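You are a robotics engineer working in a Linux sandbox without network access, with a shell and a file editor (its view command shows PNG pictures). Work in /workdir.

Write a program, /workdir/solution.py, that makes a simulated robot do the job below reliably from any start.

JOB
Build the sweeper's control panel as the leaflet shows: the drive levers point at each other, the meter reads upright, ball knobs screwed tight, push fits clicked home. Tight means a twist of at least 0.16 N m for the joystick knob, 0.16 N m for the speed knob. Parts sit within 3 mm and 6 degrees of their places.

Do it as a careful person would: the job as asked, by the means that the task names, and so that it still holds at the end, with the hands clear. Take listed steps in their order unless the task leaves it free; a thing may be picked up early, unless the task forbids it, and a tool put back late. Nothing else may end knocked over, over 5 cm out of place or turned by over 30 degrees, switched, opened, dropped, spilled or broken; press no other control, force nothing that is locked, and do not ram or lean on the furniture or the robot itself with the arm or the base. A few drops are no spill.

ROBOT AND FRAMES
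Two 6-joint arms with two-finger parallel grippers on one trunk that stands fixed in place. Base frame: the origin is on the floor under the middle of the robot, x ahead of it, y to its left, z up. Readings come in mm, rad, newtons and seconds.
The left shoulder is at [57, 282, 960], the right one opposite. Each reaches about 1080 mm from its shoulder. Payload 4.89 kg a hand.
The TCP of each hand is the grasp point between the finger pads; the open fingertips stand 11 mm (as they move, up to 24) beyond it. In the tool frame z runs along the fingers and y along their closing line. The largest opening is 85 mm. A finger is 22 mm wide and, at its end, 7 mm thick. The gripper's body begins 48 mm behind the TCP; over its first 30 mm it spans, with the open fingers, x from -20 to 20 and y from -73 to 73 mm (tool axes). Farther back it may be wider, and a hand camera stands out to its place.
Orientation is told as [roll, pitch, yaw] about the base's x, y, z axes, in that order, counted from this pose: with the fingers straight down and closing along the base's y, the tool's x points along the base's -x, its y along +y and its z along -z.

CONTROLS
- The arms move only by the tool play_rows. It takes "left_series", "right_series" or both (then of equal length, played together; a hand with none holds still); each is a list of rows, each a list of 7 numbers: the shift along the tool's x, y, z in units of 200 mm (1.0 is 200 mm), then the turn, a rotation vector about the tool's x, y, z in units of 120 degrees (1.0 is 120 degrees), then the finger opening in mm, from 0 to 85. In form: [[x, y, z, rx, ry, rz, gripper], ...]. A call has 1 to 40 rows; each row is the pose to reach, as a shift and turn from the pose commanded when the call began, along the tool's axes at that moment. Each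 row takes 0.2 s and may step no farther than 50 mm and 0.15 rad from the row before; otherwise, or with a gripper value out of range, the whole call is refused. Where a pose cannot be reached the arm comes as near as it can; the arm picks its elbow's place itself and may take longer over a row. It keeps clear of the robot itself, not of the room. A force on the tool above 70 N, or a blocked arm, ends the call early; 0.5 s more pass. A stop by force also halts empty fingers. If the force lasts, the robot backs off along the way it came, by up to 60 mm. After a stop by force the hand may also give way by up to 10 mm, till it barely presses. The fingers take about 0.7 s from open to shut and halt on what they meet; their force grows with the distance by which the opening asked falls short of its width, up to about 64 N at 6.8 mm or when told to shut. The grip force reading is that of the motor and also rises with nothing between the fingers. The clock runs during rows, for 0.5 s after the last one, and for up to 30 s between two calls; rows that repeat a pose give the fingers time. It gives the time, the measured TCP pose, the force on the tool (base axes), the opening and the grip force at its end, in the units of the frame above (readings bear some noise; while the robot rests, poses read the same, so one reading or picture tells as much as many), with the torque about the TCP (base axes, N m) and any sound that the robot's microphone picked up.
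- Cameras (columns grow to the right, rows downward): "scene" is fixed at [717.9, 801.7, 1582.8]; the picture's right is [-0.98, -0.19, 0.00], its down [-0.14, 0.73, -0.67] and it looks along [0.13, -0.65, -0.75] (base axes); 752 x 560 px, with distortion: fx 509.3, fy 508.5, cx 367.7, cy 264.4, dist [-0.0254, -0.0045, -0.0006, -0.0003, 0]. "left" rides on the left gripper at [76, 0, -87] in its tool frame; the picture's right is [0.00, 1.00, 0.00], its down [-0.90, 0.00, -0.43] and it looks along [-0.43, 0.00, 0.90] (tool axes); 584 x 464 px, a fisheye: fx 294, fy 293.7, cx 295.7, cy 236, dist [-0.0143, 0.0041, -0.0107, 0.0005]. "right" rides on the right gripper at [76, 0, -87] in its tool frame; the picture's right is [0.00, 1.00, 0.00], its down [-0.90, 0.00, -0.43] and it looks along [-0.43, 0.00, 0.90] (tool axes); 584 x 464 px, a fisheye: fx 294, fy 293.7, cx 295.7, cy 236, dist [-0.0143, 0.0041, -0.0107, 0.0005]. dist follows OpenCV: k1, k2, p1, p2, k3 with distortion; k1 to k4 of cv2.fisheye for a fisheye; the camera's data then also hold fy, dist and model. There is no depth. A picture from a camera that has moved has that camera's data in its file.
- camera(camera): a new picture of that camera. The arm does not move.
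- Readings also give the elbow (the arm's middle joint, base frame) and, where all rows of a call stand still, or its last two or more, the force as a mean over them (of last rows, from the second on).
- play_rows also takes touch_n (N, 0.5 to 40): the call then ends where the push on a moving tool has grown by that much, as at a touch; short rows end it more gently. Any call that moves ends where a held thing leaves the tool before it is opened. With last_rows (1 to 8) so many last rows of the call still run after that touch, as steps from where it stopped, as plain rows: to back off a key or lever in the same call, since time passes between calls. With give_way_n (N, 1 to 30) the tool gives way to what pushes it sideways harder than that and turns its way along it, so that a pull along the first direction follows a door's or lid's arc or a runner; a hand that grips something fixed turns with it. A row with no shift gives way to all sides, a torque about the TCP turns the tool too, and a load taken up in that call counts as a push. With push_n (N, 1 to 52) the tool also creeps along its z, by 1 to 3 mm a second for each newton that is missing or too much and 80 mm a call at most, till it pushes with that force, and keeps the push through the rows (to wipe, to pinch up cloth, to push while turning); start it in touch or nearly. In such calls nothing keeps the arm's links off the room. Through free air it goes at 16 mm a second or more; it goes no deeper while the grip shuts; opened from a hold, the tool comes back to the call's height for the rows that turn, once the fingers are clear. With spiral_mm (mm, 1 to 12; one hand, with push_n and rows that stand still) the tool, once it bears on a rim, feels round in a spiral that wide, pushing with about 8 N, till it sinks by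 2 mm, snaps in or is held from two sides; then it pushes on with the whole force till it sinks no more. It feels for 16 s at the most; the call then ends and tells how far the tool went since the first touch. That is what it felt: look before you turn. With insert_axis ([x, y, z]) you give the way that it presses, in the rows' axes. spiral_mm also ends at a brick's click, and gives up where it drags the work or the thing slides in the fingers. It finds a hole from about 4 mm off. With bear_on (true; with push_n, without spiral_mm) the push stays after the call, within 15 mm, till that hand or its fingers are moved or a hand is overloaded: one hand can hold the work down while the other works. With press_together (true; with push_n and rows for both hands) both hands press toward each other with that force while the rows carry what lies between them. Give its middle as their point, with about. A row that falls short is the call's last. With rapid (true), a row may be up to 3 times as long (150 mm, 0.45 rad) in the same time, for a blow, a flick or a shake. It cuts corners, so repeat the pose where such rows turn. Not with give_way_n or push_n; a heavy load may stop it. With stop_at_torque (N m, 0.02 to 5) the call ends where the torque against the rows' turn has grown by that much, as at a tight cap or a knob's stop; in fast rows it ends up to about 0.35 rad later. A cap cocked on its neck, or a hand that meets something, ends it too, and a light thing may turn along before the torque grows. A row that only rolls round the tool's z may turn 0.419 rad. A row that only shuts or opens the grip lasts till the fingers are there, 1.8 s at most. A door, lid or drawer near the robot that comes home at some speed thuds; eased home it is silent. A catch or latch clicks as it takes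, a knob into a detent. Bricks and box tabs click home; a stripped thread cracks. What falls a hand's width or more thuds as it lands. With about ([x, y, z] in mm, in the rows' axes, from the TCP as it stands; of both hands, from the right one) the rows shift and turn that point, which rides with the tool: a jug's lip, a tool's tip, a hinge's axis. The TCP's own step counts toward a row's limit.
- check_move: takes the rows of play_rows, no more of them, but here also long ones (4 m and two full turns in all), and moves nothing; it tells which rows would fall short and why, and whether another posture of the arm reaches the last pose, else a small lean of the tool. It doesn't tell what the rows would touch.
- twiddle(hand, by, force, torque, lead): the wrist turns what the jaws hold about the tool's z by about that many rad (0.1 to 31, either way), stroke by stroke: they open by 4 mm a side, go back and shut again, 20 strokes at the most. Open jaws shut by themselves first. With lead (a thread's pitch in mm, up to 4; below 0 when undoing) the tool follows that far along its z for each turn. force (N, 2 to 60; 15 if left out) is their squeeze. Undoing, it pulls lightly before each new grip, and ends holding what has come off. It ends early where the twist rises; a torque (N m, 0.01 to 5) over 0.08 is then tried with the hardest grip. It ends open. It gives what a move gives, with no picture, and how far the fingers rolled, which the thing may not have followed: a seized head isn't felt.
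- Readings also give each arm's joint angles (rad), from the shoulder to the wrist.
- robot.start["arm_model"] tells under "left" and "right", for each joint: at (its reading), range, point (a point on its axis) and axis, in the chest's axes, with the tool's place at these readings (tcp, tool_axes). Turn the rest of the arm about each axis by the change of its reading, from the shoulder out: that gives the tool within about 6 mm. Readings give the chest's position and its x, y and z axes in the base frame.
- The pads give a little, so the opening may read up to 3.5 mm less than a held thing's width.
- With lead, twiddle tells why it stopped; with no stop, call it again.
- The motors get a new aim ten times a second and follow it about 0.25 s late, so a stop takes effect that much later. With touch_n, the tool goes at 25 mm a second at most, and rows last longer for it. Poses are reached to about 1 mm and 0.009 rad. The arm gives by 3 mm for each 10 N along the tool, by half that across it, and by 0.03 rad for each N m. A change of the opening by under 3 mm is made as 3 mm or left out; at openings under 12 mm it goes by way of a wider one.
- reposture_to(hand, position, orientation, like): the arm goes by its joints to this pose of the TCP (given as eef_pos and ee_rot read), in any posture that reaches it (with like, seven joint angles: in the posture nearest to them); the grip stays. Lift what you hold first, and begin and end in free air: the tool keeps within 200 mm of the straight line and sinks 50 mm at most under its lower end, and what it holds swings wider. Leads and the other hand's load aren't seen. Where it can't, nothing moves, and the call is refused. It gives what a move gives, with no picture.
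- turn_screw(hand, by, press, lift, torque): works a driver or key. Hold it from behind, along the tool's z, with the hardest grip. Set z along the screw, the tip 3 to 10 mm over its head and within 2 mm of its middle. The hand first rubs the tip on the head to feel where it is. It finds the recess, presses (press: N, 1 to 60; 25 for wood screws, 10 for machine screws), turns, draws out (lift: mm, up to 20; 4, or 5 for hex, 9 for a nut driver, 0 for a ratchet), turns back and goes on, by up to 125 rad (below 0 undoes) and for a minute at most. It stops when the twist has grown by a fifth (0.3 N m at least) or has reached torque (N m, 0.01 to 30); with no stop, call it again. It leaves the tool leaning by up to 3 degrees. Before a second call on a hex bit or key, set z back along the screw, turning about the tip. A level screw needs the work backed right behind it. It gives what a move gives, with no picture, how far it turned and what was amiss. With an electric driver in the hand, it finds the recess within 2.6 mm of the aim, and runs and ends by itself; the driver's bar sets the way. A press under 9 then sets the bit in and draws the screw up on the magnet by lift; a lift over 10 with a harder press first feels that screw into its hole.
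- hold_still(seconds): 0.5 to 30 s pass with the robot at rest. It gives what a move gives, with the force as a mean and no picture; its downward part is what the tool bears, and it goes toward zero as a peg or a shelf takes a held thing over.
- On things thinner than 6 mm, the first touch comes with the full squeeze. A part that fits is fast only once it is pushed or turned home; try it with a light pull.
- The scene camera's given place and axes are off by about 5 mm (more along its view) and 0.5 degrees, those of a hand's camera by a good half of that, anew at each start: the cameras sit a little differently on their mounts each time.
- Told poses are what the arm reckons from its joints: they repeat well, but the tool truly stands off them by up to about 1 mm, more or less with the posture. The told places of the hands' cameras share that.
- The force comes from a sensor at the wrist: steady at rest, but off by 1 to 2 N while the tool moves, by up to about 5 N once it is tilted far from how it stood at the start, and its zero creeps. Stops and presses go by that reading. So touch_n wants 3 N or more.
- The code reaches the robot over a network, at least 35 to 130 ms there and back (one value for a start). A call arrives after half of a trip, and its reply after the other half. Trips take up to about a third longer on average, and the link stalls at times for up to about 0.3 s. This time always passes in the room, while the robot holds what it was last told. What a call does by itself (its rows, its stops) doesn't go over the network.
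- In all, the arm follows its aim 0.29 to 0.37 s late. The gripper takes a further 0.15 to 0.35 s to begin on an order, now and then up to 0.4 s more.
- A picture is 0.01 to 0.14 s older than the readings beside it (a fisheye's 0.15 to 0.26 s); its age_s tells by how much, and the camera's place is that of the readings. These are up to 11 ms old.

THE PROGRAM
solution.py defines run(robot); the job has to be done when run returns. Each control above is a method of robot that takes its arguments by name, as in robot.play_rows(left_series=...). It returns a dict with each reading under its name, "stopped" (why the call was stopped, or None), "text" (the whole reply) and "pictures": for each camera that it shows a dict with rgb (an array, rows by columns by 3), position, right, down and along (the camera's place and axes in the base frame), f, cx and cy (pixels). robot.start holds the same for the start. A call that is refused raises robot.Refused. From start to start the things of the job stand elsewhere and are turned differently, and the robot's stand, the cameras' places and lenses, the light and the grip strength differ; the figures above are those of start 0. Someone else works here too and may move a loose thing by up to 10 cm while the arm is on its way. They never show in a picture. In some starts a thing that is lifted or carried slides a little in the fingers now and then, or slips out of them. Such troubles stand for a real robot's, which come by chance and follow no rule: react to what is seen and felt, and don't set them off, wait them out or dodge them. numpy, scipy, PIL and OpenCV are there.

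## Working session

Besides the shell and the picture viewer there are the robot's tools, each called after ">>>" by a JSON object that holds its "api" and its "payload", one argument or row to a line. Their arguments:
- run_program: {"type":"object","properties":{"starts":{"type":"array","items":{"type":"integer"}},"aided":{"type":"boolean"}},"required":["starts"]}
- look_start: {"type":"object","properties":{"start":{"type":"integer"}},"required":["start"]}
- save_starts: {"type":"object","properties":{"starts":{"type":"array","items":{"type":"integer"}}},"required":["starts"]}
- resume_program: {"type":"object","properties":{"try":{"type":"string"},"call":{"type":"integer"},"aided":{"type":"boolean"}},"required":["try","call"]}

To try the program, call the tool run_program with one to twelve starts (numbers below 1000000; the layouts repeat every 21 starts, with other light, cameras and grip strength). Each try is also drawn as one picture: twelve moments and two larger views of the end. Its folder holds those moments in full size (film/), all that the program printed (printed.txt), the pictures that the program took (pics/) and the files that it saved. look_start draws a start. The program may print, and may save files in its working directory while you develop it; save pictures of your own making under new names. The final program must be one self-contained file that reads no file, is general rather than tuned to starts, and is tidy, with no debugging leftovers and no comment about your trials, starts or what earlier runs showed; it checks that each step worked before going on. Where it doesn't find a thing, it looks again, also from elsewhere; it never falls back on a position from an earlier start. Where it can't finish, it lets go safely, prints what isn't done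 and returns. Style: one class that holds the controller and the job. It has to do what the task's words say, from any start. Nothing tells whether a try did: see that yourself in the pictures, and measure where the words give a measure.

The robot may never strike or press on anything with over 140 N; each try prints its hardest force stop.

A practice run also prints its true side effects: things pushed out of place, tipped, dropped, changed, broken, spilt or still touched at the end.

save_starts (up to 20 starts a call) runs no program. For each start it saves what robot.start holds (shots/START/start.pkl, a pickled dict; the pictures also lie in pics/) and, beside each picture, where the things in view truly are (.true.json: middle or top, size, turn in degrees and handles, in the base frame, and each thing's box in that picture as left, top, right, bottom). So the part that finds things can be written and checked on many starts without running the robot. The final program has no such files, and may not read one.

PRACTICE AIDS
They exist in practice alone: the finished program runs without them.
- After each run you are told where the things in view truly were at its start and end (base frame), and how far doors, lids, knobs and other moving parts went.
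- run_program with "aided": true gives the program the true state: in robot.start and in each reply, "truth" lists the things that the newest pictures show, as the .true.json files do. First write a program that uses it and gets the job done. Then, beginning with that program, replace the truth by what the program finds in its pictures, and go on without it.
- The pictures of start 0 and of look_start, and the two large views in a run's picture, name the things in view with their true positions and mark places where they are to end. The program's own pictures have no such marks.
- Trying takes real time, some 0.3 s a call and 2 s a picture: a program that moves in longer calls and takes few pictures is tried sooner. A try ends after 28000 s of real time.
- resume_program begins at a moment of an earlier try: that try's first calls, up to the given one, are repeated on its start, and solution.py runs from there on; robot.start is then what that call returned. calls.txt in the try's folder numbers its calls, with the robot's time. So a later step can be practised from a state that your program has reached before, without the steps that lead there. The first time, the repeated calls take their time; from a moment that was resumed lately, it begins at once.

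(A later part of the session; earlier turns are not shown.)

```bash
cd /workdir; cat dev/h_dev.py dev/h_exp3.py dev/build.py dev/mock.py dev/dv.py dev/lg.sh; ls runs; ls runs/013_start37
```

```text
import pickle, traceback, time
np.set_printoptions(precision=1,suppress=True,linewidth=200)
def show(T): return np.r_[T[:3,3],np.degrees(yaw_of(T)),tilt_of(T)].round(1)
def rel(A,B):
    D=inverse(A)@B; return np.r_[D[:3,3],np.degrees(rotvec_of(D))].round(1)
LOG=open('log.txt','w')
def log(*a):
    import re
    LOG.write(re.sub(r' +',' ',' '.join(map(str,a))).replace('[ ','[').replace('. ',' ').replace('.]',']')+'\n'); LOG.flush()
class Dev(PanelBuilder):
    tag=''; n=0; calls=0; loud=False; fits=[]; goal=None; marks=[]
    def mark(self,m): self.marks.append(m)
    def look(self,hand):
        v=super().look(hand); self.n+=1; self.calls+=1; v.n=self.n
        pickle.dump(dict(hand=hand,tag=self.tag,raw=v.raw,told=v.told,dist=v.dist,focal=v.focal,centre=v.centre,tool=v.tool,width=self.width(hand),mount=self.mount[hand],white=self.white[hand],panel=self.panel[hand],
            fixtures={k:T for k,(_,T) in self.fixtures.items()},call=self.calls,parts=[(p.kind.name,self.pose_now(p),p.state) for p in self.parts]),open(f'v{self.n:03d}.pkl','wb'))
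        return v
    def note(self,what,name,f,T0,more=''):
        log(f' {what} v{self.n} d={rel(T0,f.pose)} n{f.seen} s {f.support:.2f}',f'a {f.agreement:.2f}' if hasattr(f,'agreement') else '',more)
        self.fits.append((what,name,self.n,f.pose,T0)); pickle.dump(self.fits,open('fits.pkl','wb'))
    def measure(self,hand,part,views,*a,**k):
        f=super().measure(hand,part,views,*a,**k); self.note('measure',part.kind.name,f,part.pose); return f
    def inspect(self,hand,part,goal):
        f=super().inspect(hand,part,goal); self.note('after',part.kind.name,f,goal); return f
    def measure_in_hand(self,hand,view):
        T=view.tool@self.held[hand].in_hand; f=super().measure_in_hand(hand,view)
        self.note('inhand',self.held[hand].kind.name,f,T,f'w {self.width(hand)} tilt {180-tilt_of(view.tool):.0f}'+(' SLID' if getattr(self,'both',[f])[0] is not f else '')); return f
    def measure_panel(self,hand,view,near):
        f=super().measure_panel(hand,view,near); P=self.panel[hand]; d=carry(inverse(P),carry(f.pose@inverse(P),near))-carry(inverse(P),near)
        if np.abs(d).max()>1.2 or f.support<0.6: log(f' panel d={d} yaw {rel(P,f.pose)[5]} n{f.seen} s {f.support:.2f}')
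        return f
    def insert(self,hand,goal,step):
        self.goal=goal; return super().insert(hand,goal,step)
    def push(self,hand,force):
        self.mark(f'p{force}'); log(' push',force); return super().push(hand,force)
    def press_on(self,part):
        self.mark('T'); log(' thumb'); return super().press_on(part)
    def call(self,control,**a):
        r=super().call(control,**a); self.calls+=1
        extra=[l.split('; the commanded')[0].replace('the force on the tool changed by as much as was asked','touch').replace('it sank and bears again, or is held from two sides','sank').replace(' hand)',')').replace('tool went since the first touch','went').replace('stopped in row','row') for l in r['text'].splitlines() if not l.startswith(('left_','right_','chest','time')) and 'joints allow' not in l and 'stops so far' not in l]
        h=a.get('hand') or ('left' if 'left_series' in a else 'right'); opts=' '.join(f'{k[:5]}={v:.3g}' for k,v in a.items() if np.isscalar(v) and k!='hand')
        if 'spiral_mm' in a: self.mark('sp')
        for key,m in (('snap','!'),('thud','THUD'),('limit','70N'),('left the tool','DROP'),('crack','CRACK')):
            if key in ' '.join(extra): self.mark(m)
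        if extra or self.loud:
            where=rel(self.goal,self.pose_now(self.held[h])) if self.held[h] and self.goal is not None else self.tool(h)[:3,3]
            log(f' [{self.calls} {r["time"]:.0f}s] {control[:4]} {opts} {where} F {self.force(h)} w {self.width(h)} g {r[h+"_grip_force"]}',' | '.join(extra))
        return r
def run(robot):
    b=Dev(robot); out=[]
    b.survey()
    for h in HANDS: log(h,show(b.panel[h]),b.mount[h])
    if b.missing(): out.append('MISSING '+str([k.name for k in b.missing()]))
    for st in LEAFLET:
        b.tag=st.name; b.marks=[]; log('==',st.name,b.calls,round(b.state['time']))
        for attempt in range(3):
            b.goal=None
            try:
                if not b.fit_part(st): b.mark('NOTFAST')
                break
            except (Trouble,robot.Refused) as e:
                log(' TROUBLE',e); b.mark(f'<{e}>')
                if 'not to be found' in str(e): break
                try: b.clear_up()
                except (Trouble,robot.Refused) as e: log(' TROUBLE2',e); b.mark(f'<<{e}>>')
        out.append(st.kind.name+':'+''.join(b.marks))
    for h in HANDS:
        b.take_turn(h); b.tag='end'; P=b.panel[h]; x,y=carry(P,(-SIDE[h]*230,-10,0))[:2]; b.look_from(h,x-30,y*SIDE[h],1000); b.park(h)
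    log('##',' '.join(out)); print(' '.join(out))
import sys,glob
src=''.join(open(f).read() for f in sorted(glob.glob('/workdir/dev/src/*.py')))
for a in sys.argv[1:]: src+='\n\n'+open('/workdir/dev/'+a).read()
open('/workdir/solution.py','w').write(src)
compile(src,'solution.py','exec')
import sys,os,pickle,time
os.makedirs('/tmp/mock',exist_ok=True); os.chdir('/tmp/mock'); sys.path.insert(0,'/workdir/dev')
exec(open('/workdir/solution.py').read())
import dv
TR=pickle.load(open('/workdir/dev/truth21.pkl','rb'))
class Fake:
    class Refused(Exception): pass
    def __init__(s):
        s.start=dict(dv._st); s.st={k:v for k,v in s.start.items() if k not in('pictures','arm_model')}; s.st['text']=''; s.b=None; s.plan=None
    def camera(s,camera):
        p=dict(dv._st['pictures'][camera]); T=s.b.tool(camera)@dv.MOUNT
        p.update(position=T[:3,3],right=T[:3,0],down=T[:3,1],along=T[:3,2]); return dict(pictures={camera:p})
    def twiddle(s,**a): return dict(s.st,stopped='the twist at the wrist rose to the torque asked for',text='')
    def play_rows(s,**a):
        h='left' if 'left_series' in a else 'right'; rows=np.array(a[h+'_series']); b=s.b; stopped=None; text=''
        assert len(rows)<=40; prev=np.eye(4); T0=b.tool(h)
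        for r in rows:
            S=frame(r[:3]*200,turn(r[3:6]*np.radians(120))); d,an=gap(prev,S); assert d<=50 and an<=8.59,(d,an); prev=S
        T=T0@S; part=b.held[h]; s.st['time']+=0.2*len(rows)+.6
        if part is not None and b.goal is not None and 'touch_n' in a:
            z=(T@part.in_hand)[2,3]-b.goal[2,3]-s.step().rest
            if z<0: T=shifted(T,-UP*z); stopped='touch'
        if part is not None and len(rows)>8 and gap(T,T0)[0]<.1 and part.kind.name not in('outlet','bar'): text='heard: snap'
        s.st[h+'_eef_pos']=T[:3,3]; s.st[h+'_ee_rot']=Rotation.from_matrix(T[:3,:3]@FINGERS_DOWN).as_euler('xyz')
        w=rows[-1,6]; g=0
        if part is not None: w,g=part.hold.width,30
        elif s.plan is not None and w<s.plan.hold.width-1 and not b.goal is not None: w,g=s.plan.hold.width,30
        s.st[h+'_gripper_width']=w; s.st[h+'_grip_force']=g
        return dict(s.st,stopped=stopped,text=text)
    def step(s): return [q for q in LEAFLET if q.name==s.b.tag][0]
class Mock(Dev):
    def __init__(b,robot): super().__init__(robot); robot.b=b
    def survey(b):
        T=TR[N]; p=[t for t in T if t['name']=='control panel'][0]; P=upright(*p['centre'][:2],790,np.radians(p['yaw'])); b.panel={h:P for h in HANDS}
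        for t in T:
            if t['name'] in dv.NAMES:
                k,X=dv.true_pose(t)
                b.parts.append(Record(kind=KINDS[k],pose=X if KINDS[k].fold else upright(*X[:3,3]),state='loose'))
        for i,k in enumerate(b.missing()): b.parts.append(Record(kind=k,pose=upright(650+75*i,-640,750,-1.3),state='loose'))
        for h,k in zip(HANDS,('lever','bar')):
            X=min([q.pose for q in b.parts if q.kind.name==k],key=lambda X:X[0,3]); b.fixtures[h]=RACKS[h].body,upright(*X[:2,3],750,yaw_of(X))
        K=[q.pose for q in b.parts if q.kind.name=='key'][0]; b.fixtures['key']=KEY_BLOCK,upright(*K[:2,3],750,yaw_of(K))
    def choose_hold(b,*a,**k): b.robot.plan=super().choose_hold(*a,**k); return b.robot.plan
    def measure(b,hand,part,views):
        f=super().measure(hand,part,views); f.pose=part.pose; f.support=.9; return f
    def measure_in_hand(b,hand,view):
        f=super().measure_in_hand(hand,view); f.pose=b.pose_now(b.held[hand]); return f
    def inspect(b,hand,part,goal):
        f=super().inspect(hand,part,goal); f.pose=goal; f.support=.9; return f
    def measure_panel(b,hand,view,near):
        f=super().measure_panel(hand,view,near); f.pose=b.panel[hand]; f.support=.9; return f
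Dev=Mock
for N in map(int,sys.argv[1:]):
    t=time.time(); r=Fake(); run(r); print(N,'sim',round(r.st['time']),'cpu',round(time.time()-t),flush=True)
import sys,pickle,glob,time; sys.path.insert(0,'/workdir')
exec(''.join(open(f).read() for f in sorted(glob.glob('/workdir/dev/src/*.py'))))
from geo0 import save,load,loadpng,rays
np.set_printoptions(precision=2,suppress=True,linewidth=200)
BA=np.array([[-0.24,0.14,1.26,-0.16,0.06,-0.46],[-0.9,-0.19,1.73,0.35,-0.01,-0.34]])
_st=pickle.load(open('/workdir/shots/0/start.pkl','rb'))
def told(p): return frame(p['position'],np.column_stack([p['right'],p['down'],p['along']]))
MOUNT=inverse(PanelBuilder(Record(start=_st)).tool('left'))@told(_st['pictures']['left'])
def V0(n,run='005_start0',w=85):
    f=glob.glob(f'/workdir/runs/{run}/{n:03d}_*.pkl')[0]; p=load(f); r='right' in f
    return make_view(p,told(p)@inverse(MOUNT),w,BA[int(r)],np.array([150,145,143.]) if r else np.array([125,120,118.]))
def draw(view,body,T,size=300,blind=None,half=None,reach=2):
    c=in_pixels(view,carry(T,body.middle)); px=in_pixels(view,carry(T,body.points))
    h=half or max(np.abs(px-c).max()*1.15,15); k=size/(2*h)
    M=np.array([[-k,0,k*c[0]+size/2],[0,-k,k*c[1]+size/2]])
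    im=cv2.warpAffine((255*np.clip(view.rgb*.6,0,1)**.6).astype(np.uint8),M,(size,size),flags=cv2.INTER_CUBIC)
    e=outline(view,body,T,view.blind if blind is None else blind)
    if len(e.points):
        t,n,ok=find_edges(view,e,T,reach)
        for q,o in zip(in_pixels(view,carry(T,e.points)),ok): cv2.circle(im,tuple(np.round((M@[*q,1])*4).astype(int)),4,(0,255,0) if o else (255,0,255),-1,shift=2)
    return im
def sheet(ims,cols=6,f='/tmp/m.png'):
    ims=list(ims)
    while len(ims)%cols: ims.append(ims[0]*0)
    save(f,np.vstack([np.hstack(ims[i:i+cols]) for i in range(0,len(ims),cols)]))
def show(T): return np.r_[T[:3,3],np.degrees(yaw_of(T)),tilt_of(T)].round(2)
def label(im,t): cv2.putText(im,t,(3,15),0,.5,(255,255,0),1); return im

def sidev(v,T,x0,x1,z0,z1,k=4,step=10,gain=1.0):
    u,z=np.meshgrid(np.arange(x0,x1,1/k),np.arange(z1,z0,-1/k))
    im=(255*np.clip(sample(v.rgb,in_pixels(v,carry(T,np.stack([u,0*u,z],-1))))*gain,0,1)**.5).astype(np.uint8)
    im=np.ascontiguousarray(im)
    for a in range(int(np.ceil(x0/step))*step,int(x1),step):
        for b in range(int(np.ceil(z0/step))*step,int(z1),step):
            cv2.drawMarker(im,(int((a-x0)*k),int((z1-b)*k)),(255,0,0) if a%50==0 and b%50==0 else (0,255,255),0,5 if a%50==0 and b%50==0 else 2)
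    return im

_D={}
def D8(n):
    if n not in _D:
        d=pickle.load(open(f'/workdir/runs/008_start{n}/data.pkl','rb')); c=pickle.load(open('/workdir/dev/cal008.pkl','rb'))[n]
        vs=[make_view(v['pic'],v['tool'],85,c[v['hand']][0],c[v['hand']][1]) for v in d['views']]
        tr={}
        for v in d['views']:
            for t in v['truth']: tr[(t['name'],round(t['centre'][0]/8),round(t['centre'][1]/8))]=t
        T=[]
        for t in tr.values():
            if not any(o['name']==t['name'] and np.hypot(*np.subtract(o['centre'],t['centre'])[:2])<10 for o in T): T.append(t)
        _D[n]=Record(views=vs,truth=T,panel={h:c[h][2] for h in HANDS},start=d['start'])
    return _D[n]
NAMES={'light switch':'light','battery meter':'meter','horn button':'horn','key switch':'lock','power outlet':'outlet','ignition key':'key','outlet cover':'cover','joystick boot':'boot','lever seal':'seal','speed knob':'speed','joystick knob':'joystick','brake handle':'brake','broom knob':'broom','drive lever':'lever','hand rest':'rest','grab bar':'bar'}
def true_pose(t):
    k=NAMES.get(t['name']); T=upright(*t['centre'][:2],t['foot_top_z'][0],np.radians(t['yaw']))
    if k=='lever': T=T@frame((-60,0,0.3),turn([0,np.radians(2),0]))
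    return k,T
def refine_shape(make,p0,obs,iters=5,names=None,sig=3.0):
    """obs: list of [views,T,freedom,blinds]"""
    p=np.array(p0,float)
    for it in range(iters):
        body=make(*p); alts=[make(*(p+d)) for d in np.eye(len(p))*0.3]
        H=np.eye(len(p))/sig**2; g=(p-np.array(p0))/sig**2; sup=[]
        for o in obs:
            vs,T,fr,bl=o
            f=fit_pose(vs,body,T,fr,(4,2) if it else (8,4,2),bl); o[1]=T=f.pose; sup.append(f.support)
            if f.support<0.3: continue
            Js,Jp,E=[],[],[]
            for v,b in zip(vs,bl or [v.blind for v in vs]):
                e=outline(v,body,T,b,1.5)
                if len(e.points)<5: continue
                tg,nm,ok=find_edges(v,e,T,3); at=in_pixels(v,carry(T,e.points))
                err=((at-tg)*nm).sum(1); J=np.zeros((len(at),len(p)))
                for j,a in enumerate(alts):
                    e2=outline(v,a,T,b,0.5)
                    if len(e2.points)==0: continue
                    a2,_,n2=edge_normals(v,e2,T); dd=np.linalg.norm(at[:,None]-a2[None],axis=2)+3*(1-nm@n2.T)+9*(e.colour[:,None]!=e2.colour[None]); i=dd.argmin(1)
                    ok&=dd.min(1)<1.8; J[:,j]=((a2[i]-at)*n2[i]).sum(1)/0.3
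                piv=carry(T,body.middle)
                Q=np.column_stack([((in_pixels(v,carry(nudged(T,c*0.01,piv),e.points))-at)*nm).sum(1)*100 for c in fr.T])
                Js.append(J[ok]);Jp.append(Q[ok]);E.append(err[ok])
            if not Js: continue
            J,Q,E=np.vstack(Js),np.vstack(Jp),np.concatenate(E); w=0.2/(1+(E/1.2)**2)**2
            A=np.linalg.inv(Q.T@(Q*w[:,None])+np.eye(Q.shape[1])); B=J.T@(Q*w[:,None])
            H+=J.T@(J*w[:,None])-B@A@B.T; g+=J.T@(w*E)-B@A@(Q.T@(w*E))
        p=p-np.clip(np.linalg.solve(H,g),-3,3)
    print('  support',np.round(np.percentile(sup,[10,50]),2),len(sup),'p',p.round(1).tolist(),'sd',np.sqrt(np.diag(np.linalg.inv(H))).round(1).tolist(),flush=True)
    return p

def top(v,T,c,z,half=30,k=5,gain=.6,step=10):
    u,w=np.meshgrid(np.arange(-half,half,1/k),np.arange(half,-half,-1/k))
    im=np.ascontiguousarray((255*np.clip(sample(v.rgb,in_pixels(v,carry(T,np.stack([u+c[0],w+c[1],0*u+z],-1))))*gain,0,1)**.8).astype(np.uint8))
    for a in range(-half,half,step):
        for b in range(-half,half,step): cv2.drawMarker(im,(int((a+half)*k),int((half-b)*k)),(255,0,0) if a==b==0 else (0,255,255),0,3)
    return im

def VV(run,n):
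    d=pickle.load(open(f'/workdir/runs/{run}/v{n:03d}.pkl','rb')); T=d['told']
    v=make_view(dict(position=T[:3,3],right=T[:3,0],down=T[:3,1],along=T[:3,2],dist=d['dist'],rgb=d['raw'],f=d['focal'][0],fy=d['focal'][1],cx=d['centre'][0],cy=d['centre'][1]),d['tool'],d['width'],d['mount'],d['white'])
    v.d=d; v.panel=d['panel']; v.parts=d['parts']; v.hand=d['hand']; v.tag=d['tag']; return v
def crop(v,p,half=60,size=360,gain=.6):
    c=in_pixels(v,p); k=size/(2*half); M=np.array([[-k,0,k*c[0]+size/2],[0,-k,k*c[1]+size/2]])
    return cv2.warpAffine((255*np.clip(v.rgb*gain,0,1)**.6).astype(np.uint8),M,(size,size),flags=cv2.INTER_CUBIC)
def FITS(run): return pickle.load(open(f'/workdir/runs/{run}/fits.pkl','rb'))
#!/bin/bash
# lg.sh run 'step name'
awk -v s="== $2" 'index($0,"== ")==1{p=(index($0,s)==1)} p' /workdir/runs/$1/log.txt | sed -e 's/row [0-9]* (\(left\|right\)): //; s/the \(left\|right\) went/went/' | cut -c1-${3:-170}
003_start0
004_start0
005_start0
006_start0
008_start21
008_start22
008_start23
008_start24
008_start25
008_start26
008_start27
008_start28
008_start29
008_start30
008_start31
008_start32
009_start0
010_start33
010_start34
010_start35
010_start36
011_start34
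012_start34
013_start37
013_start38
013_start39
013_start40
013_start41
013_start42
013_start43
013_start44
013_start45
013_start46
013_start47
013_start48
calls.txt
film
film.png
fits.pkl
log.txt
pics
printed.txt
solution.py
v001.pkl
v002.pkl
v003.pkl
v004.pkl
v005.pkl
v006.pkl
v007.pkl
v008.pkl
v009.pkl
v010.pkl
v011.pkl
v012.pkl
v013.pkl
v014.pkl
v015.pkl
v016.pkl
v017.pkl
v018.pkl
v019.pkl
v020.pkl
v021.pkl
v022.pkl
v023.pkl
v024.pkl
v025.pkl
v026.pkl
v027.pkl
v028.pkl
v029.pkl
v030.pkl
v031.pkl
v032.pkl
v033.pkl
v034.pkl
v035.pkl
v036.pkl
v037.pkl
v038.pkl
v039.pkl
v040.pkl
v041.pkl
v042.pkl
v043.pkl
v044.pkl
v045.pkl
v046.pkl
v047.pkl
v048.pkl
v049.pkl
v050.pkl
v051.pkl
v052.pkl
v053.pkl
v054.pkl
v055.pkl
v056.pkl
v057.pkl
v058.pkl
v059.pkl
v060.pkl
v061.pkl
v062.pkl
v063.pkl
v064.pkl
v065.pkl
v066.pkl
v067.pkl
v068.pkl
v069.pkl
v070.pkl
v071.pkl
v072.pkl
v073.pkl
v074.pkl
v075.pkl
v076.pkl
v077.pkl
v078.pkl
v079.pkl
v080.pkl
v081.pkl
```

```bash
cd /workdir; cat runs/013_start37/log.txt | sed -e 's/row [0-9]* (\(left\|right\)): //; s/the \(left\|right\) went/went/' | cut -c1-150
```

```text
left [792.7 4.1 790 -90.9 0 ] [-2.4 -0.4 -1 0 0 -1.4]
right [791.5 2.9 790 -91.5 0 ] [1.5 -0.8 -4.1 -1.1 -0.6 0.9]
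== light switch 34 65
 measure v16 d=[-0.3 0.8 0 0 0 0.1] n148 s 0.78 a 0.82 
 inhand v17 d=[-0.5 0 0.2 -0.2 0.1 -0.5] n129 s 0.72 w 26.9 tilt 0
 [45 92s] play touch=5 [0.3 0.8 1.4 0.3 0 0.2] F [-0.2 -0.4 1.9] w 26.9 g 44.2 touch
 [46 93s] play touch=8 [0.4 0.8 1.4 0.3 0 0.2] F [0.2 -0.1 1.4] w 26.9 g 44.1 touch
 push 33
 push 50
 after v18 d=[0.3 0.5 3 -0.2 0.2 0.4] n137 s 0.73 
 thumb
 [54 111s] play touch=4 [791.9 249.9 825.9] F [-0.1 0.1 0.3] w 35.7 g 0.2 touch
 push 40
 push 56
== meter 57 120
 measure v19 d=[0.3 1.1 0 0 0 -0.2] n180 s 0.78 a 0.90 
 inhand v20 d=[-0.6 -0.4 -0.3 -1.3 -0 -0.1] n213 s 0.76 w 58.8 tilt 0
 [66 140s] play touch=5 [-0 1 1.4 0.1 0 0.1] F [0.9 -0.3 2 ] w 58.8 g 44.6 touch
 [67 141s] play touch=8 [0.1 1.1 1.3 0.1 0 0.1] F [0 -0.1 2 ] w 58.8 g 44.5 touch
 push 33
 push 50
 [69 148s] play [0.4 1.2 -0.2 0.2 0 0 ] F [0.3 -0.4 -1.9] w 58.8 g 44.3 heard: snap
 after v21 d=[0.2 0.1 0.1 -1.3 -0.1 0.2] n165 s 0.83 
== horn button 72 152
 measure v22 d=[1.2 -0.2 0 0 0 0 ] n42 s 0.71 a 0.65 
 inhand v23 d=[-0.4 0.2 0 -0 0 0 ] n67 s 0.62 w 28.3 tilt 0
 [85 178s] play touch=5 [0.5 -0 1.1 0.2 -0.2 -0.2] F [0.1 -0.7 0.7] w 28.3 g 50.2 touch
 [86 179s] play touch=8 [0.5 0 1.1 0.3 -0.2 -0.2] F [-0.2 -0.1 1 ] w 28.3 g 50.3 touch
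 push 33
 push 50
 after v24 d=[0.2 0.3 1.2 -0.1 0 -0 ] n41 s 0.90 
 thumb
 [94 198s] play touch=4 [748.2 -30.1 824 ] F [-0.9 -0.1 1.2] w 23.1 g 0.0 touch
 push 40
 push 56
 [96 206s] play [748.3 -30.1 823.6] F [-0.8 0.2 0.2] w 23.5 g 0.1 heard: snap
== key switch 97 208
 measure v25 d=[-0.3 -0.4 0 0 0 45.1] n71 s 0.03 a 0.19 
 TROUBLE it is not where it was
 measure v29 d=[0.7 0.3 0 0 0 -19.7] n71 s 0.72 a 0.91 
 measure v30 d=[-0.5 0.6 0 0 0 -0.3] n71 s 0.70 a 0.92 
 inhand v31 d=[-0.3 -0.2 0 -0.1 -0 1.8] n58 s 0.67 w 31.5 tilt 0
 [122 256s] play touch=5 [-0 0.4 1.5 -0.1 0.2 -0.1] F [-0.4 -0.3 0.7] w 31.5 g 43.0 touch
 [123 257s] play touch=8 [0.1 0.6 1.5 -0.1 0.2 -0.1] F [-0.6 -0.4 1.1] w 31.5 g 42.3 touch
 push 33
 [124 260s] play [0.6 0.4 0.2 -0.1 0.1 -0.1] F [-1 -0.1 -2.7] w 31.5 g 42.8 heard: snap
 after v32 d=[0.6 -0.2 1.9 0.3 0.2 -0 ] n73 s 0.61 
== power outlet 127 264
 measure v33 d=[0.3 -0.1 0 0 0 0 ] n110 s 0.72 a 0.90 
 inhand v34 d=[-0.9 0.3 0.2 0.5 0.1 -0 ] n121 s 0.72 w 34.9 tilt 1
 panel d=[-0.1 -1.3 0 ] yaw 0.1 n322 s 0.94
 [140 293s] play touch=5 [-0.3 0.5 1.6 -0.2 0.1 0.1] F [-0.9 -0.7 0.7] w 34.9 g 44.8 touch
 [141 294s] play touch=8 [-0.2 0.6 1.6 -0.2 0.1 0.1] F [-1.2 -0.9 0.9] w 34.9 g 44.2 touch
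 push 33
 push 50
 after v35 d=[0 -0.1 2.7 0.1 -0 -0 ] n83 s 0.79 
 thumb
 [150 318s] play touch=4 [750.9 108.9 824.1] F [-0.5 -0.4 1.4] w 19.9 g 0.1 touch
 push 40
 push 56
 [152 325s] play [751 108.9 823.7] F [0 -0.4 0.2] w 19.9 g 0.0 heard: snap
== ignition key 153 327
 measure v36 d=[0.9 0.9 -0 0.2 0.1 -2.2] n42 s 0.54 a 1.00 
 inhand v37 d=[3.6 0 -0.4 0 -3.9 0 ] n7 s 0.87 w 8.0 tilt 0 SLID
 panel d=[1.1 -1.4 0 ] yaw 0.0 n251 s 0.95
 [165 355s] play touch=5 [-0 0.1 15.5 0.1 0.1 0.1] F [-0.8 -0.5 0.4] w 8.0 g 50.4 touch
 [166 356s] play touch=9 [-0 0.1 15.5 0.1 0.1 0.1] F [-1.1 -0.5 0.9] w 8.0 g 50.3 touch
 [167 362s] play push_=10 spira=4 [2.2 1 2.8 0.8 0.1 0.1] F [-0.3 0.3 1.2] w 8.0 g 50.8 went: [0.2, -2.4, -12.7] | sank
 [168 363s] play touch=8 [2.2 1 2.8 0.8 0.1 0.1] F [-0.7 0.2 1.1] w 8.0 g 50.9 touch
 push 33
 push 50
 after v38 d=[0.3 0.2 3.8 -0.1 0.1 0.2] n17 s 0.70 
 thumb
 [177 388s] play touch=4 [749.6 37.9 851.6] F [0 -0.5 0.2] w 0.0 g 40.8 heard: snap | touch
== outlet cover 178 390
 measure v39 d=[0.3 -0 0 0 0 0 ] n62 s 0.74 a 0.99 
 inhand v40 d=[-0.4 0 0 0.1 -0 0 ] n45 s 0.75 w 30.9 tilt 0
 [189 419s] play touch=5 [0.5 -0.1 1.6 0.1 -0 0.2] F [-1.2 0.3 1.3] w 30.9 g 50.8 touch
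 [190 420s] play touch=8 [0.6 -0.1 1.6 0.1 -0 0.2] F [-1 -0.2 1.2] w 30.9 g 50.4 touch
 push 33
 push 50
 after v41 d=[0 0.1 1.3 0 0 -0 ] n25 s 0.12 
 thumb
 [199 444s] play touch=4 [751.9 109.1 835.3] F [-0.6 0 2 ] w 12.0 g 0.1 touch
 push 40
 push 56
 [201 451s] play [752.1 109.5 834.9] F [-0.2 -0.4 0.3] w 12.0 g 0.1 heard: snap
== joystick boot 202 453
 measure v42 d=[0.1 0.8 0 0 0 0 ] n92 s 0.87 a 0.97 
 inhand v43 d=[-0.1 0.2 0 0.1 -0 -0 ] n81 s 0.33 w 16.8 tilt 0
 [216 482s] play touch=5 [0.3 0.1 64 -0.1 -0.2 -0 ] F [-0.9 0.3 -0.2] w 18.1 g 24.2 touch
 [217 486s] play touch=9 [-0.3 0.1 1.9 0.1 0.1 0.2] F [0.2 -0.1 1.9] w 16.0 g 0.3 touch
 TROUBLE it slipped out of the fingers
 TROUBLE it is not to be found
== left seal 226 502
 measure v47 d=[-0.4 -0.7 0 0 0 0.2] n153 s 0.84 a 0.97 
 inhand v48 d=[-0.1 -0.3 0.2 0 1 -0.2] n218 s 0.71 w 54.0 tilt 0
 [238 527s] play touch=5 [0.3 0.1 7.3 0 0.4 0 ] F [0.1 -0.8 1.2] w 54.0 g 13.7 touch
 [239 528s] play touch=9 [0.3 -0.1 6.9 0.1 -0 0 ] F [-0.3 -0.5 0.7] w 54.0 g 13.8 touch
 [240 535s] play push_=10 spira=4 [0.2 -1.3 -0.6 0.3 -0 -0.6] F [-0.3 -0.2 1.4] w 58.0 g 35.1 went: [-1.3, -0.4, -7.6] | sank
 [241 536s] play touch=8 [0.2 -1.3 -0.6 0.3 -0 -0.6] F [0 -0.6 1.1] w 58.0 g 34.8 touch
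 after v49 d=[0.8 -0.2 1.5 0 -0.3 -0.5] n154 s 0.98 
== right seal 244 540
 measure v50 d=[-0.2 1 0 0 0 0.1] n154 s 0.82 a 0.97 
 inhand v51 d=[0.3 -0.6 0.2 1.1 0.1 0.4] n208 s 0.74 w 38.9 tilt 0
 [254 564s] play touch=5 [-0.3 0.1 7.3 0.1 0.1 0 ] F [0.5 -0.4 1.4] w 38.9 g 17.2 touch
 [255 565s] play touch=9 [-0.2 0.2 7.2 0.1 0.1 0 ] F [0.1 -0.4 1.9] w 38.9 g 16.6 touch
 [256 572s] play push_=10 spira=4 [0.9 -0.1 -0.6 0.8 0.5 0.8] F [0.1 -0.5 2.4] w 42.0 g 32.2 went: [-0.7, -1.5, -7.6] | sank
 [257 574s] play touch=8 [0.9 -0.1 -0.7 0.8 0.3 0.8] F [0.1 -0.2 0.5] w 42.0 g 31.9 touch
 after v52 d=[-0.1 -0.8 1.1 -0.2 0.2 0.3] n156 s 0.96 
== speed knob 260 577
 measure v53 d=[0.4 -0.1 0 0 0 0 ] n56 s 0.96 a 0.96 
 inhand v54 d=[-0.2 0.1 -0.1 -0.1 -0 -0 ] n44 s 0.44 w 29.2 tilt 0
 [270 601s] play touch=5 [0.5 -0.2 5.9 0.1 -0.2 -0.1] F [-0.2 0.8 0.1] w 29.2 g 50.4 touch
 [271 603s] play touch=8 [0.5 -0.2 5.9 0.1 -0.2 0.1] F [-0.6 0.6 0.9] w 29.2 g 50.3 touch
 [272 662s] twid by=31 force=25 torqu=0.26 lead=1.25 [0.9 -0.8 4.2 -0.1 -0.1 -159.5] F [-0.4 -0.2 0.4] w 42.8 g 0.1 fingers rolled: 15.359 | strokes: 
 [273 731s] twid by=31 force=25 torqu=0.26 lead=1.25 [0.7 -0.7 2 -0.1 -0.1 -158.5] F [-1 0 -0.3] w 42.8 g 0.1 fingers rolled: 15.708 | strokes: 6
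 [274 789s] twid by=31 force=25 torqu=0.26 lead=1.25 [0.6 0 0.8 0.2 -0.8 -5.5] F [0.4 1.3 0.2] w 43.7 g 0.0 fingers rolled: 6.615 | strokes: 6 | stopp
 after v55 d=[-0.2 -0.4 0.7 -0 0 -0 ] n56 s 0.88 
== joystick knob 277 793
 measure v56 d=[-0.5 -0.3 0 0 0 0 ] n63 s 0.89 a 0.90 
 inhand v57 d=[-0.7 -1.3 1.9 0.1 -0 0 ] n52 s 0.93 w 34.9 tilt 0 SLID
 [286 810s] play touch=5 [-0.1 -0.5 11.5 -0 -0 0.2] F [-0.5 0.9 0.5] w 34.9 g 43.5 touch
 [287 812s] play touch=9 [-0 -0.4 8.8 -0.1 -0 0.2] F [-0.7 0.6 0.6] w 34.9 g 43.6 touch
 [288 813s] play touch=8 [-0.1 -0.5 8.6 -0.1 -0 0.2] F [-0.9 0.8 0.3] w 34.9 g 43.3 touch
 [289 883s] twid by=31 force=25 torqu=0.26 lead=1.25 [0.8 1.8 5.4 -0.3 -0.4 -159.9] F [-1.4 0.2 -0.1] w 51.2 g 0.0 fingers rolled: 18.5 | strokes: 7
 [290 952s] twid by=31 force=25 torqu=0.26 lead=1.25 [0.6 2.3 3.5 -0.8 1.1 -159.7] F [-0.3 0.5 -0.2] w 51.2 g 0.1 fingers rolled: 15.708 | strokes: 6
 [291 992s] twid by=31 force=25 torqu=0.26 lead=1.25 [-0.3 -0.5 3.1 0.5 0.9 -6.1] F [-1.1 0.5 -1.7] w 51.2 g 0.1 fingers rolled: 4.451 | strokes: 4 | 
 after v58 d=[-0 -0.4 0.5 0 -0 -0 ] n63 s 0.84 
== brake handle 294 996
 measure v59 d=[-0 0.1 0 0 0 0.7] n77 s 0.85 a 0.99 
 inhand v60 d=[-0.3 -1.3 0.3 -1.6 0.1 -0.3] n79 s 0.92 w 46.0 tilt 10
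 [307 1023s] play touch=5 [-0.5 -0.9 17.9 0 0.2 -0.2] F [-1.9 0.2 -0.4] w 46.0 g 42.6 touch
 [308 1024s] play touch=9 [-0.4 -1 17.8 0 0.1 -0.2] F [-1.3 -0.9 0 ] w 46.0 g 42.7 touch
 [309 1028s] play push_=10 spira=4 [0.3 -1.6 1 -0.5 0.2 0.1] F [-1 0.2 0.4] w 46.0 g 42.8 went: [-0.4, -0.9, -16.8] | sank
 [310 1030s] play touch=8 [0.1 -1.7 1 -0.5 0.2 0.1] F [-0.1 0.6 0.6] w 46.0 g 43.1 touch
 push 33
 push 50
 after v61 d=[0 -0.8 0.1 -0.1 -0.1 0.2] n91 s 0.79 
 thumb
 [319 1054s] play touch=4 [707.2 250 874.5] F [0.1 -0.2 1.6] w 13.7 g 0.0 touch
 push 40
 push 56
 [321 1061s] play [707.5 249.8 874.1] F [-0.1 -0.2 0.5] w 13.7 g 0.0 heard: snap
== broom knob 322 1063
 measure v62 d=[-0.1 0.2 0 0 0 0 ] n64 s 0.90 a 1.00 
 inhand v63 d=[0 0.7 -0 -0.4 0.1 0 ] n49 s 0.90 w 31.3 tilt 0
 [332 1085s] play touch=5 [0.3 0.7 1.4 0.3 -0.3 0.2] F [-1.3 -0.1 1 ] w 31.3 g 50.1 touch
 [333 1086s] play touch=8 [0.1 0.7 1.4 0.4 -0.2 0.2] F [-1.2 0.1 1.5] w 31.3 g 50.1 touch
 push 33
 push 50
 after v64 d=[-0.7 0.1 1.5 -0.1 -0 0 ] n74 s 0.89 
 thumb
 [341 1104s] play touch=4 [871.3 -239.3 859 ] F [-0.5 -0.3 1 ] w 11.5 g 0.0 touch
 push 40
 push 56
== right drive lever 344 1114
 measure v65 d=[2.6 -0 0.1 0.3 -1.2 0.1] n224 s 0.86 a 0.99 
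 inhand v66 d=[-2 -0.3 0.8 0.5 0.4 -0.1] n226 s 0.87 w 21.2 tilt 0
 [357 1144s] play touch=5 [0.2 0.5 33.1 0.2 -0.2 0 ] F [-0.3 -0.2 -0.9] w 21.2 g 46.4 touch
 [358 1147s] play touch=9 [-1.3 1 0.1 0.3 0.4 -0 ] F [-0.6 -0.5 1.6] w 21.2 g 46.0 touch
 [359 1148s] play touch=8 [-1.3 0.9 0.1 0.3 0.4 -0 ] F [-0.1 0 1.6] w 21.2 g 45.8 touch
 after v67 d=[0.6 0.3 0 0 0.6 0 ] n176 s 0.90 
== left drive lever 362 1154
 measure v68 d=[0.1 -0.2 -0 -0.2 -0.9 0.2] n138 s 0.94 a 0.95 
 inhand v69 d=[2.8 0.8 0.1 0.1 -1.4 2.3] n67 s 0.68 w 21.2 tilt 0
 [372 1179s] play touch=5 [1 -0.4 32.5 -0.1 -0.2 0 ] F [0.1 -1.6 -1.3] w 21.2 g 50.5 touch
 [373 1181s] play touch=9 [2.1 0 14.4 -0 -0.9 0.4] F [0.3 -0.9 -5.6] w 21.2 g 50.7 touch
 [374 1182s] play touch=9 [2 0 12.2 -0.1 -0.9 0.4] F [0.1 -0.4 -4.2] w 21.2 g 50.9 touch
 [375 1184s] play touch=9 [1.4 0 12 -0.3 -0.5 0.2] F [-0.2 -0.4 0.4] w 21.2 g 51.0 touch
 [376 1190s] play push_=10 spira=4 [0.7 -0.2 6 0 -0.6 -1 ] F [0 -0.7 0 ] w 21.2 g 50.8 went: [-1.0, 1.0, -6.0] | sank
 [377 1192s] play touch=8 [0.8 -0.2 -0.7 0.1 -0.8 -0.8] F [-0.5 0.7 1.5] w 21.2 g 50.3 touch
 after v70 d=[-0.2 0 -0.1 0 0.1 0 ] n124 s 0.92 
== hand rest 380 1197
 measure v71 d=[0.6 -0.7 0 -0.6 0.2 0.2] n172 s 0.82 a 0.97 
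 inhand v72 d=[-2 -1.5 0.8 -1.5 1.3 -0.3] n159 s 0.83 w 18.9 tilt 10
 [393 1229s] play touch=5 [-0.2 0.3 24.1 0.1 -0 -0.1] F [0.2 0.4 -1.8] w 18.9 g 42.8 touch
 [394 1232s] play touch=9 [-0.3 0.1 2.2 0.1 0.2 0.1] F [0.2 -0.5 1.4] w 18.9 g 42.8 touch
 [395 1233s] play touch=8 [0.2 0.2 1 0.2 0.4 0 ] F [1.3 -4.1 -1.4] w 18.9 g 43.1 heard: snap | touch
 after v73 d=[-0.3 -0.4 1.4 -0.4 0.3 0.4] n171 s 0.86 
== back grab bar 398 1238
 measure v74 d=[-0.5 0.5 0 0.2 -0.2 -0.5] n204 s 0.86 a 0.92 
 inhand v75 d=[0.5 4 -0.3 2.2 -0.5 -0.4] n181 s 0.69 w 21.2 tilt 25
 panel d=[-1.3 -0.7 0 ] yaw 0.0 n122 s 0.92
 [409 1267s] play touch=5 [-0.2 -0.6 26.9 -0 -0.1 0.2] F [0.6 0.9 -2.8] w 21.2 g 44.8 touch
 [410 1268s] play touch=9 [-0.4 -0.1 26.7 0.1 -0.1 0.1] F [0.3 0.7 -2.2] w 21.2 g 45.1 touch
 [411 1286s] play push_=10 spira=4 [-2.2 2.3 23.2 -0.2 2.3 1 ] F [1.2 -7.7 -1 ] w 21.2 g 44.9 went: [3.6, -3.3, -5.4]
 [412 1287s] play touch=9 [-0.5 3.1 19.9 -0.2 2.3 0.6] F [1.1 -3.1 -4 ] w 21.2 g 45.0 touch
 [413 1288s] play touch=9 [-0.2 2.9 18.8 -0.2 2.7 0.8] F [1 -2.9 -3.7] w 21.2 g 45.1 touch
 [414 1297s] play push_=10 spira=6 [2 2.2 1 -0.1 0.2 -1 ] F [-0.2 0.2 -1.9] w 21.2 g 45.0 went: [-2.5, 3.2, -15.4] | sank
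 [415 1298s] play touch=8 [2 2.4 0.8 0.1 0.1 -0.9] F [0.5 0.7 -1.4] w 21.2 g 44.1 touch
 push 33
 push 50
 after v76 d=[0.1 0.3 1 0.5 0.1 0 ] n209 s 0.90 
 thumb
 [424 1323s] play touch=4 [874.3 36.9 915.7] F [-0.1 -0.3 1.1] w 14.1 g 0.1 touch
 push 40
 [425 1326s] play [874.1 36.6 915.4] F [0.1 -0.5 0.1] w 14.1 g 0.1 heard: snap
== front grab bar 426 1328
 measure v77 d=[-0.9 0.1 0 0.1 0.2 -0.4] n241 s 0.80 a 0.93 
 inhand v78 d=[-0.2 -5 -0.2 -2.4 -0.4 -0.5] n210 s 0.53 w 21.2 tilt 45
 [440 1363s] play touch=5 [0.1 0.5 26.5 0.3 -0.1 0.1] F [0.9 0.7 -4.7] w 21.2 g 44.9 touch
 [441 1364s] play touch=9 [0.1 0.6 26.5 0.4 -0.1 0.1] F [0.6 0.6 -3.2] w 21.2 g 45.0 touch
 [442 1374s] play push_=10 spira=4 [-1.4 -4.1 0.2 -1.6 0.5 0.6] F [-0.2 0.4 -2.7] w 21.2 g 44.9 went: [0.3, 0.3, -26.3] | sank
 [443 1376s] play touch=8 [-1.3 -4 0.3 -1.6 0.5 0.4] F [0.2 0.4 -3.6] w 21.2 g 44.4 touch
 push 33
 [444 1379s] play [-1.8 -4.6 -0.6 -1.7 0.7 0.6] F [-0.8 -0.4 -5.6] w 21.2 g 45.1 heard: snap
 after v79 d=[-0.5 -0.1 -0.5 0.7 0.2 -0 ] n151 s 0.82 
## light:p33p50Tp40p56NOTFAST meter:p33p50! horn:p33p50Tp40p56! lock:<it is not where it was>p33! outlet:p33p50Tp40p56! key:spp33p50T! cover:p33p50Tp4
```

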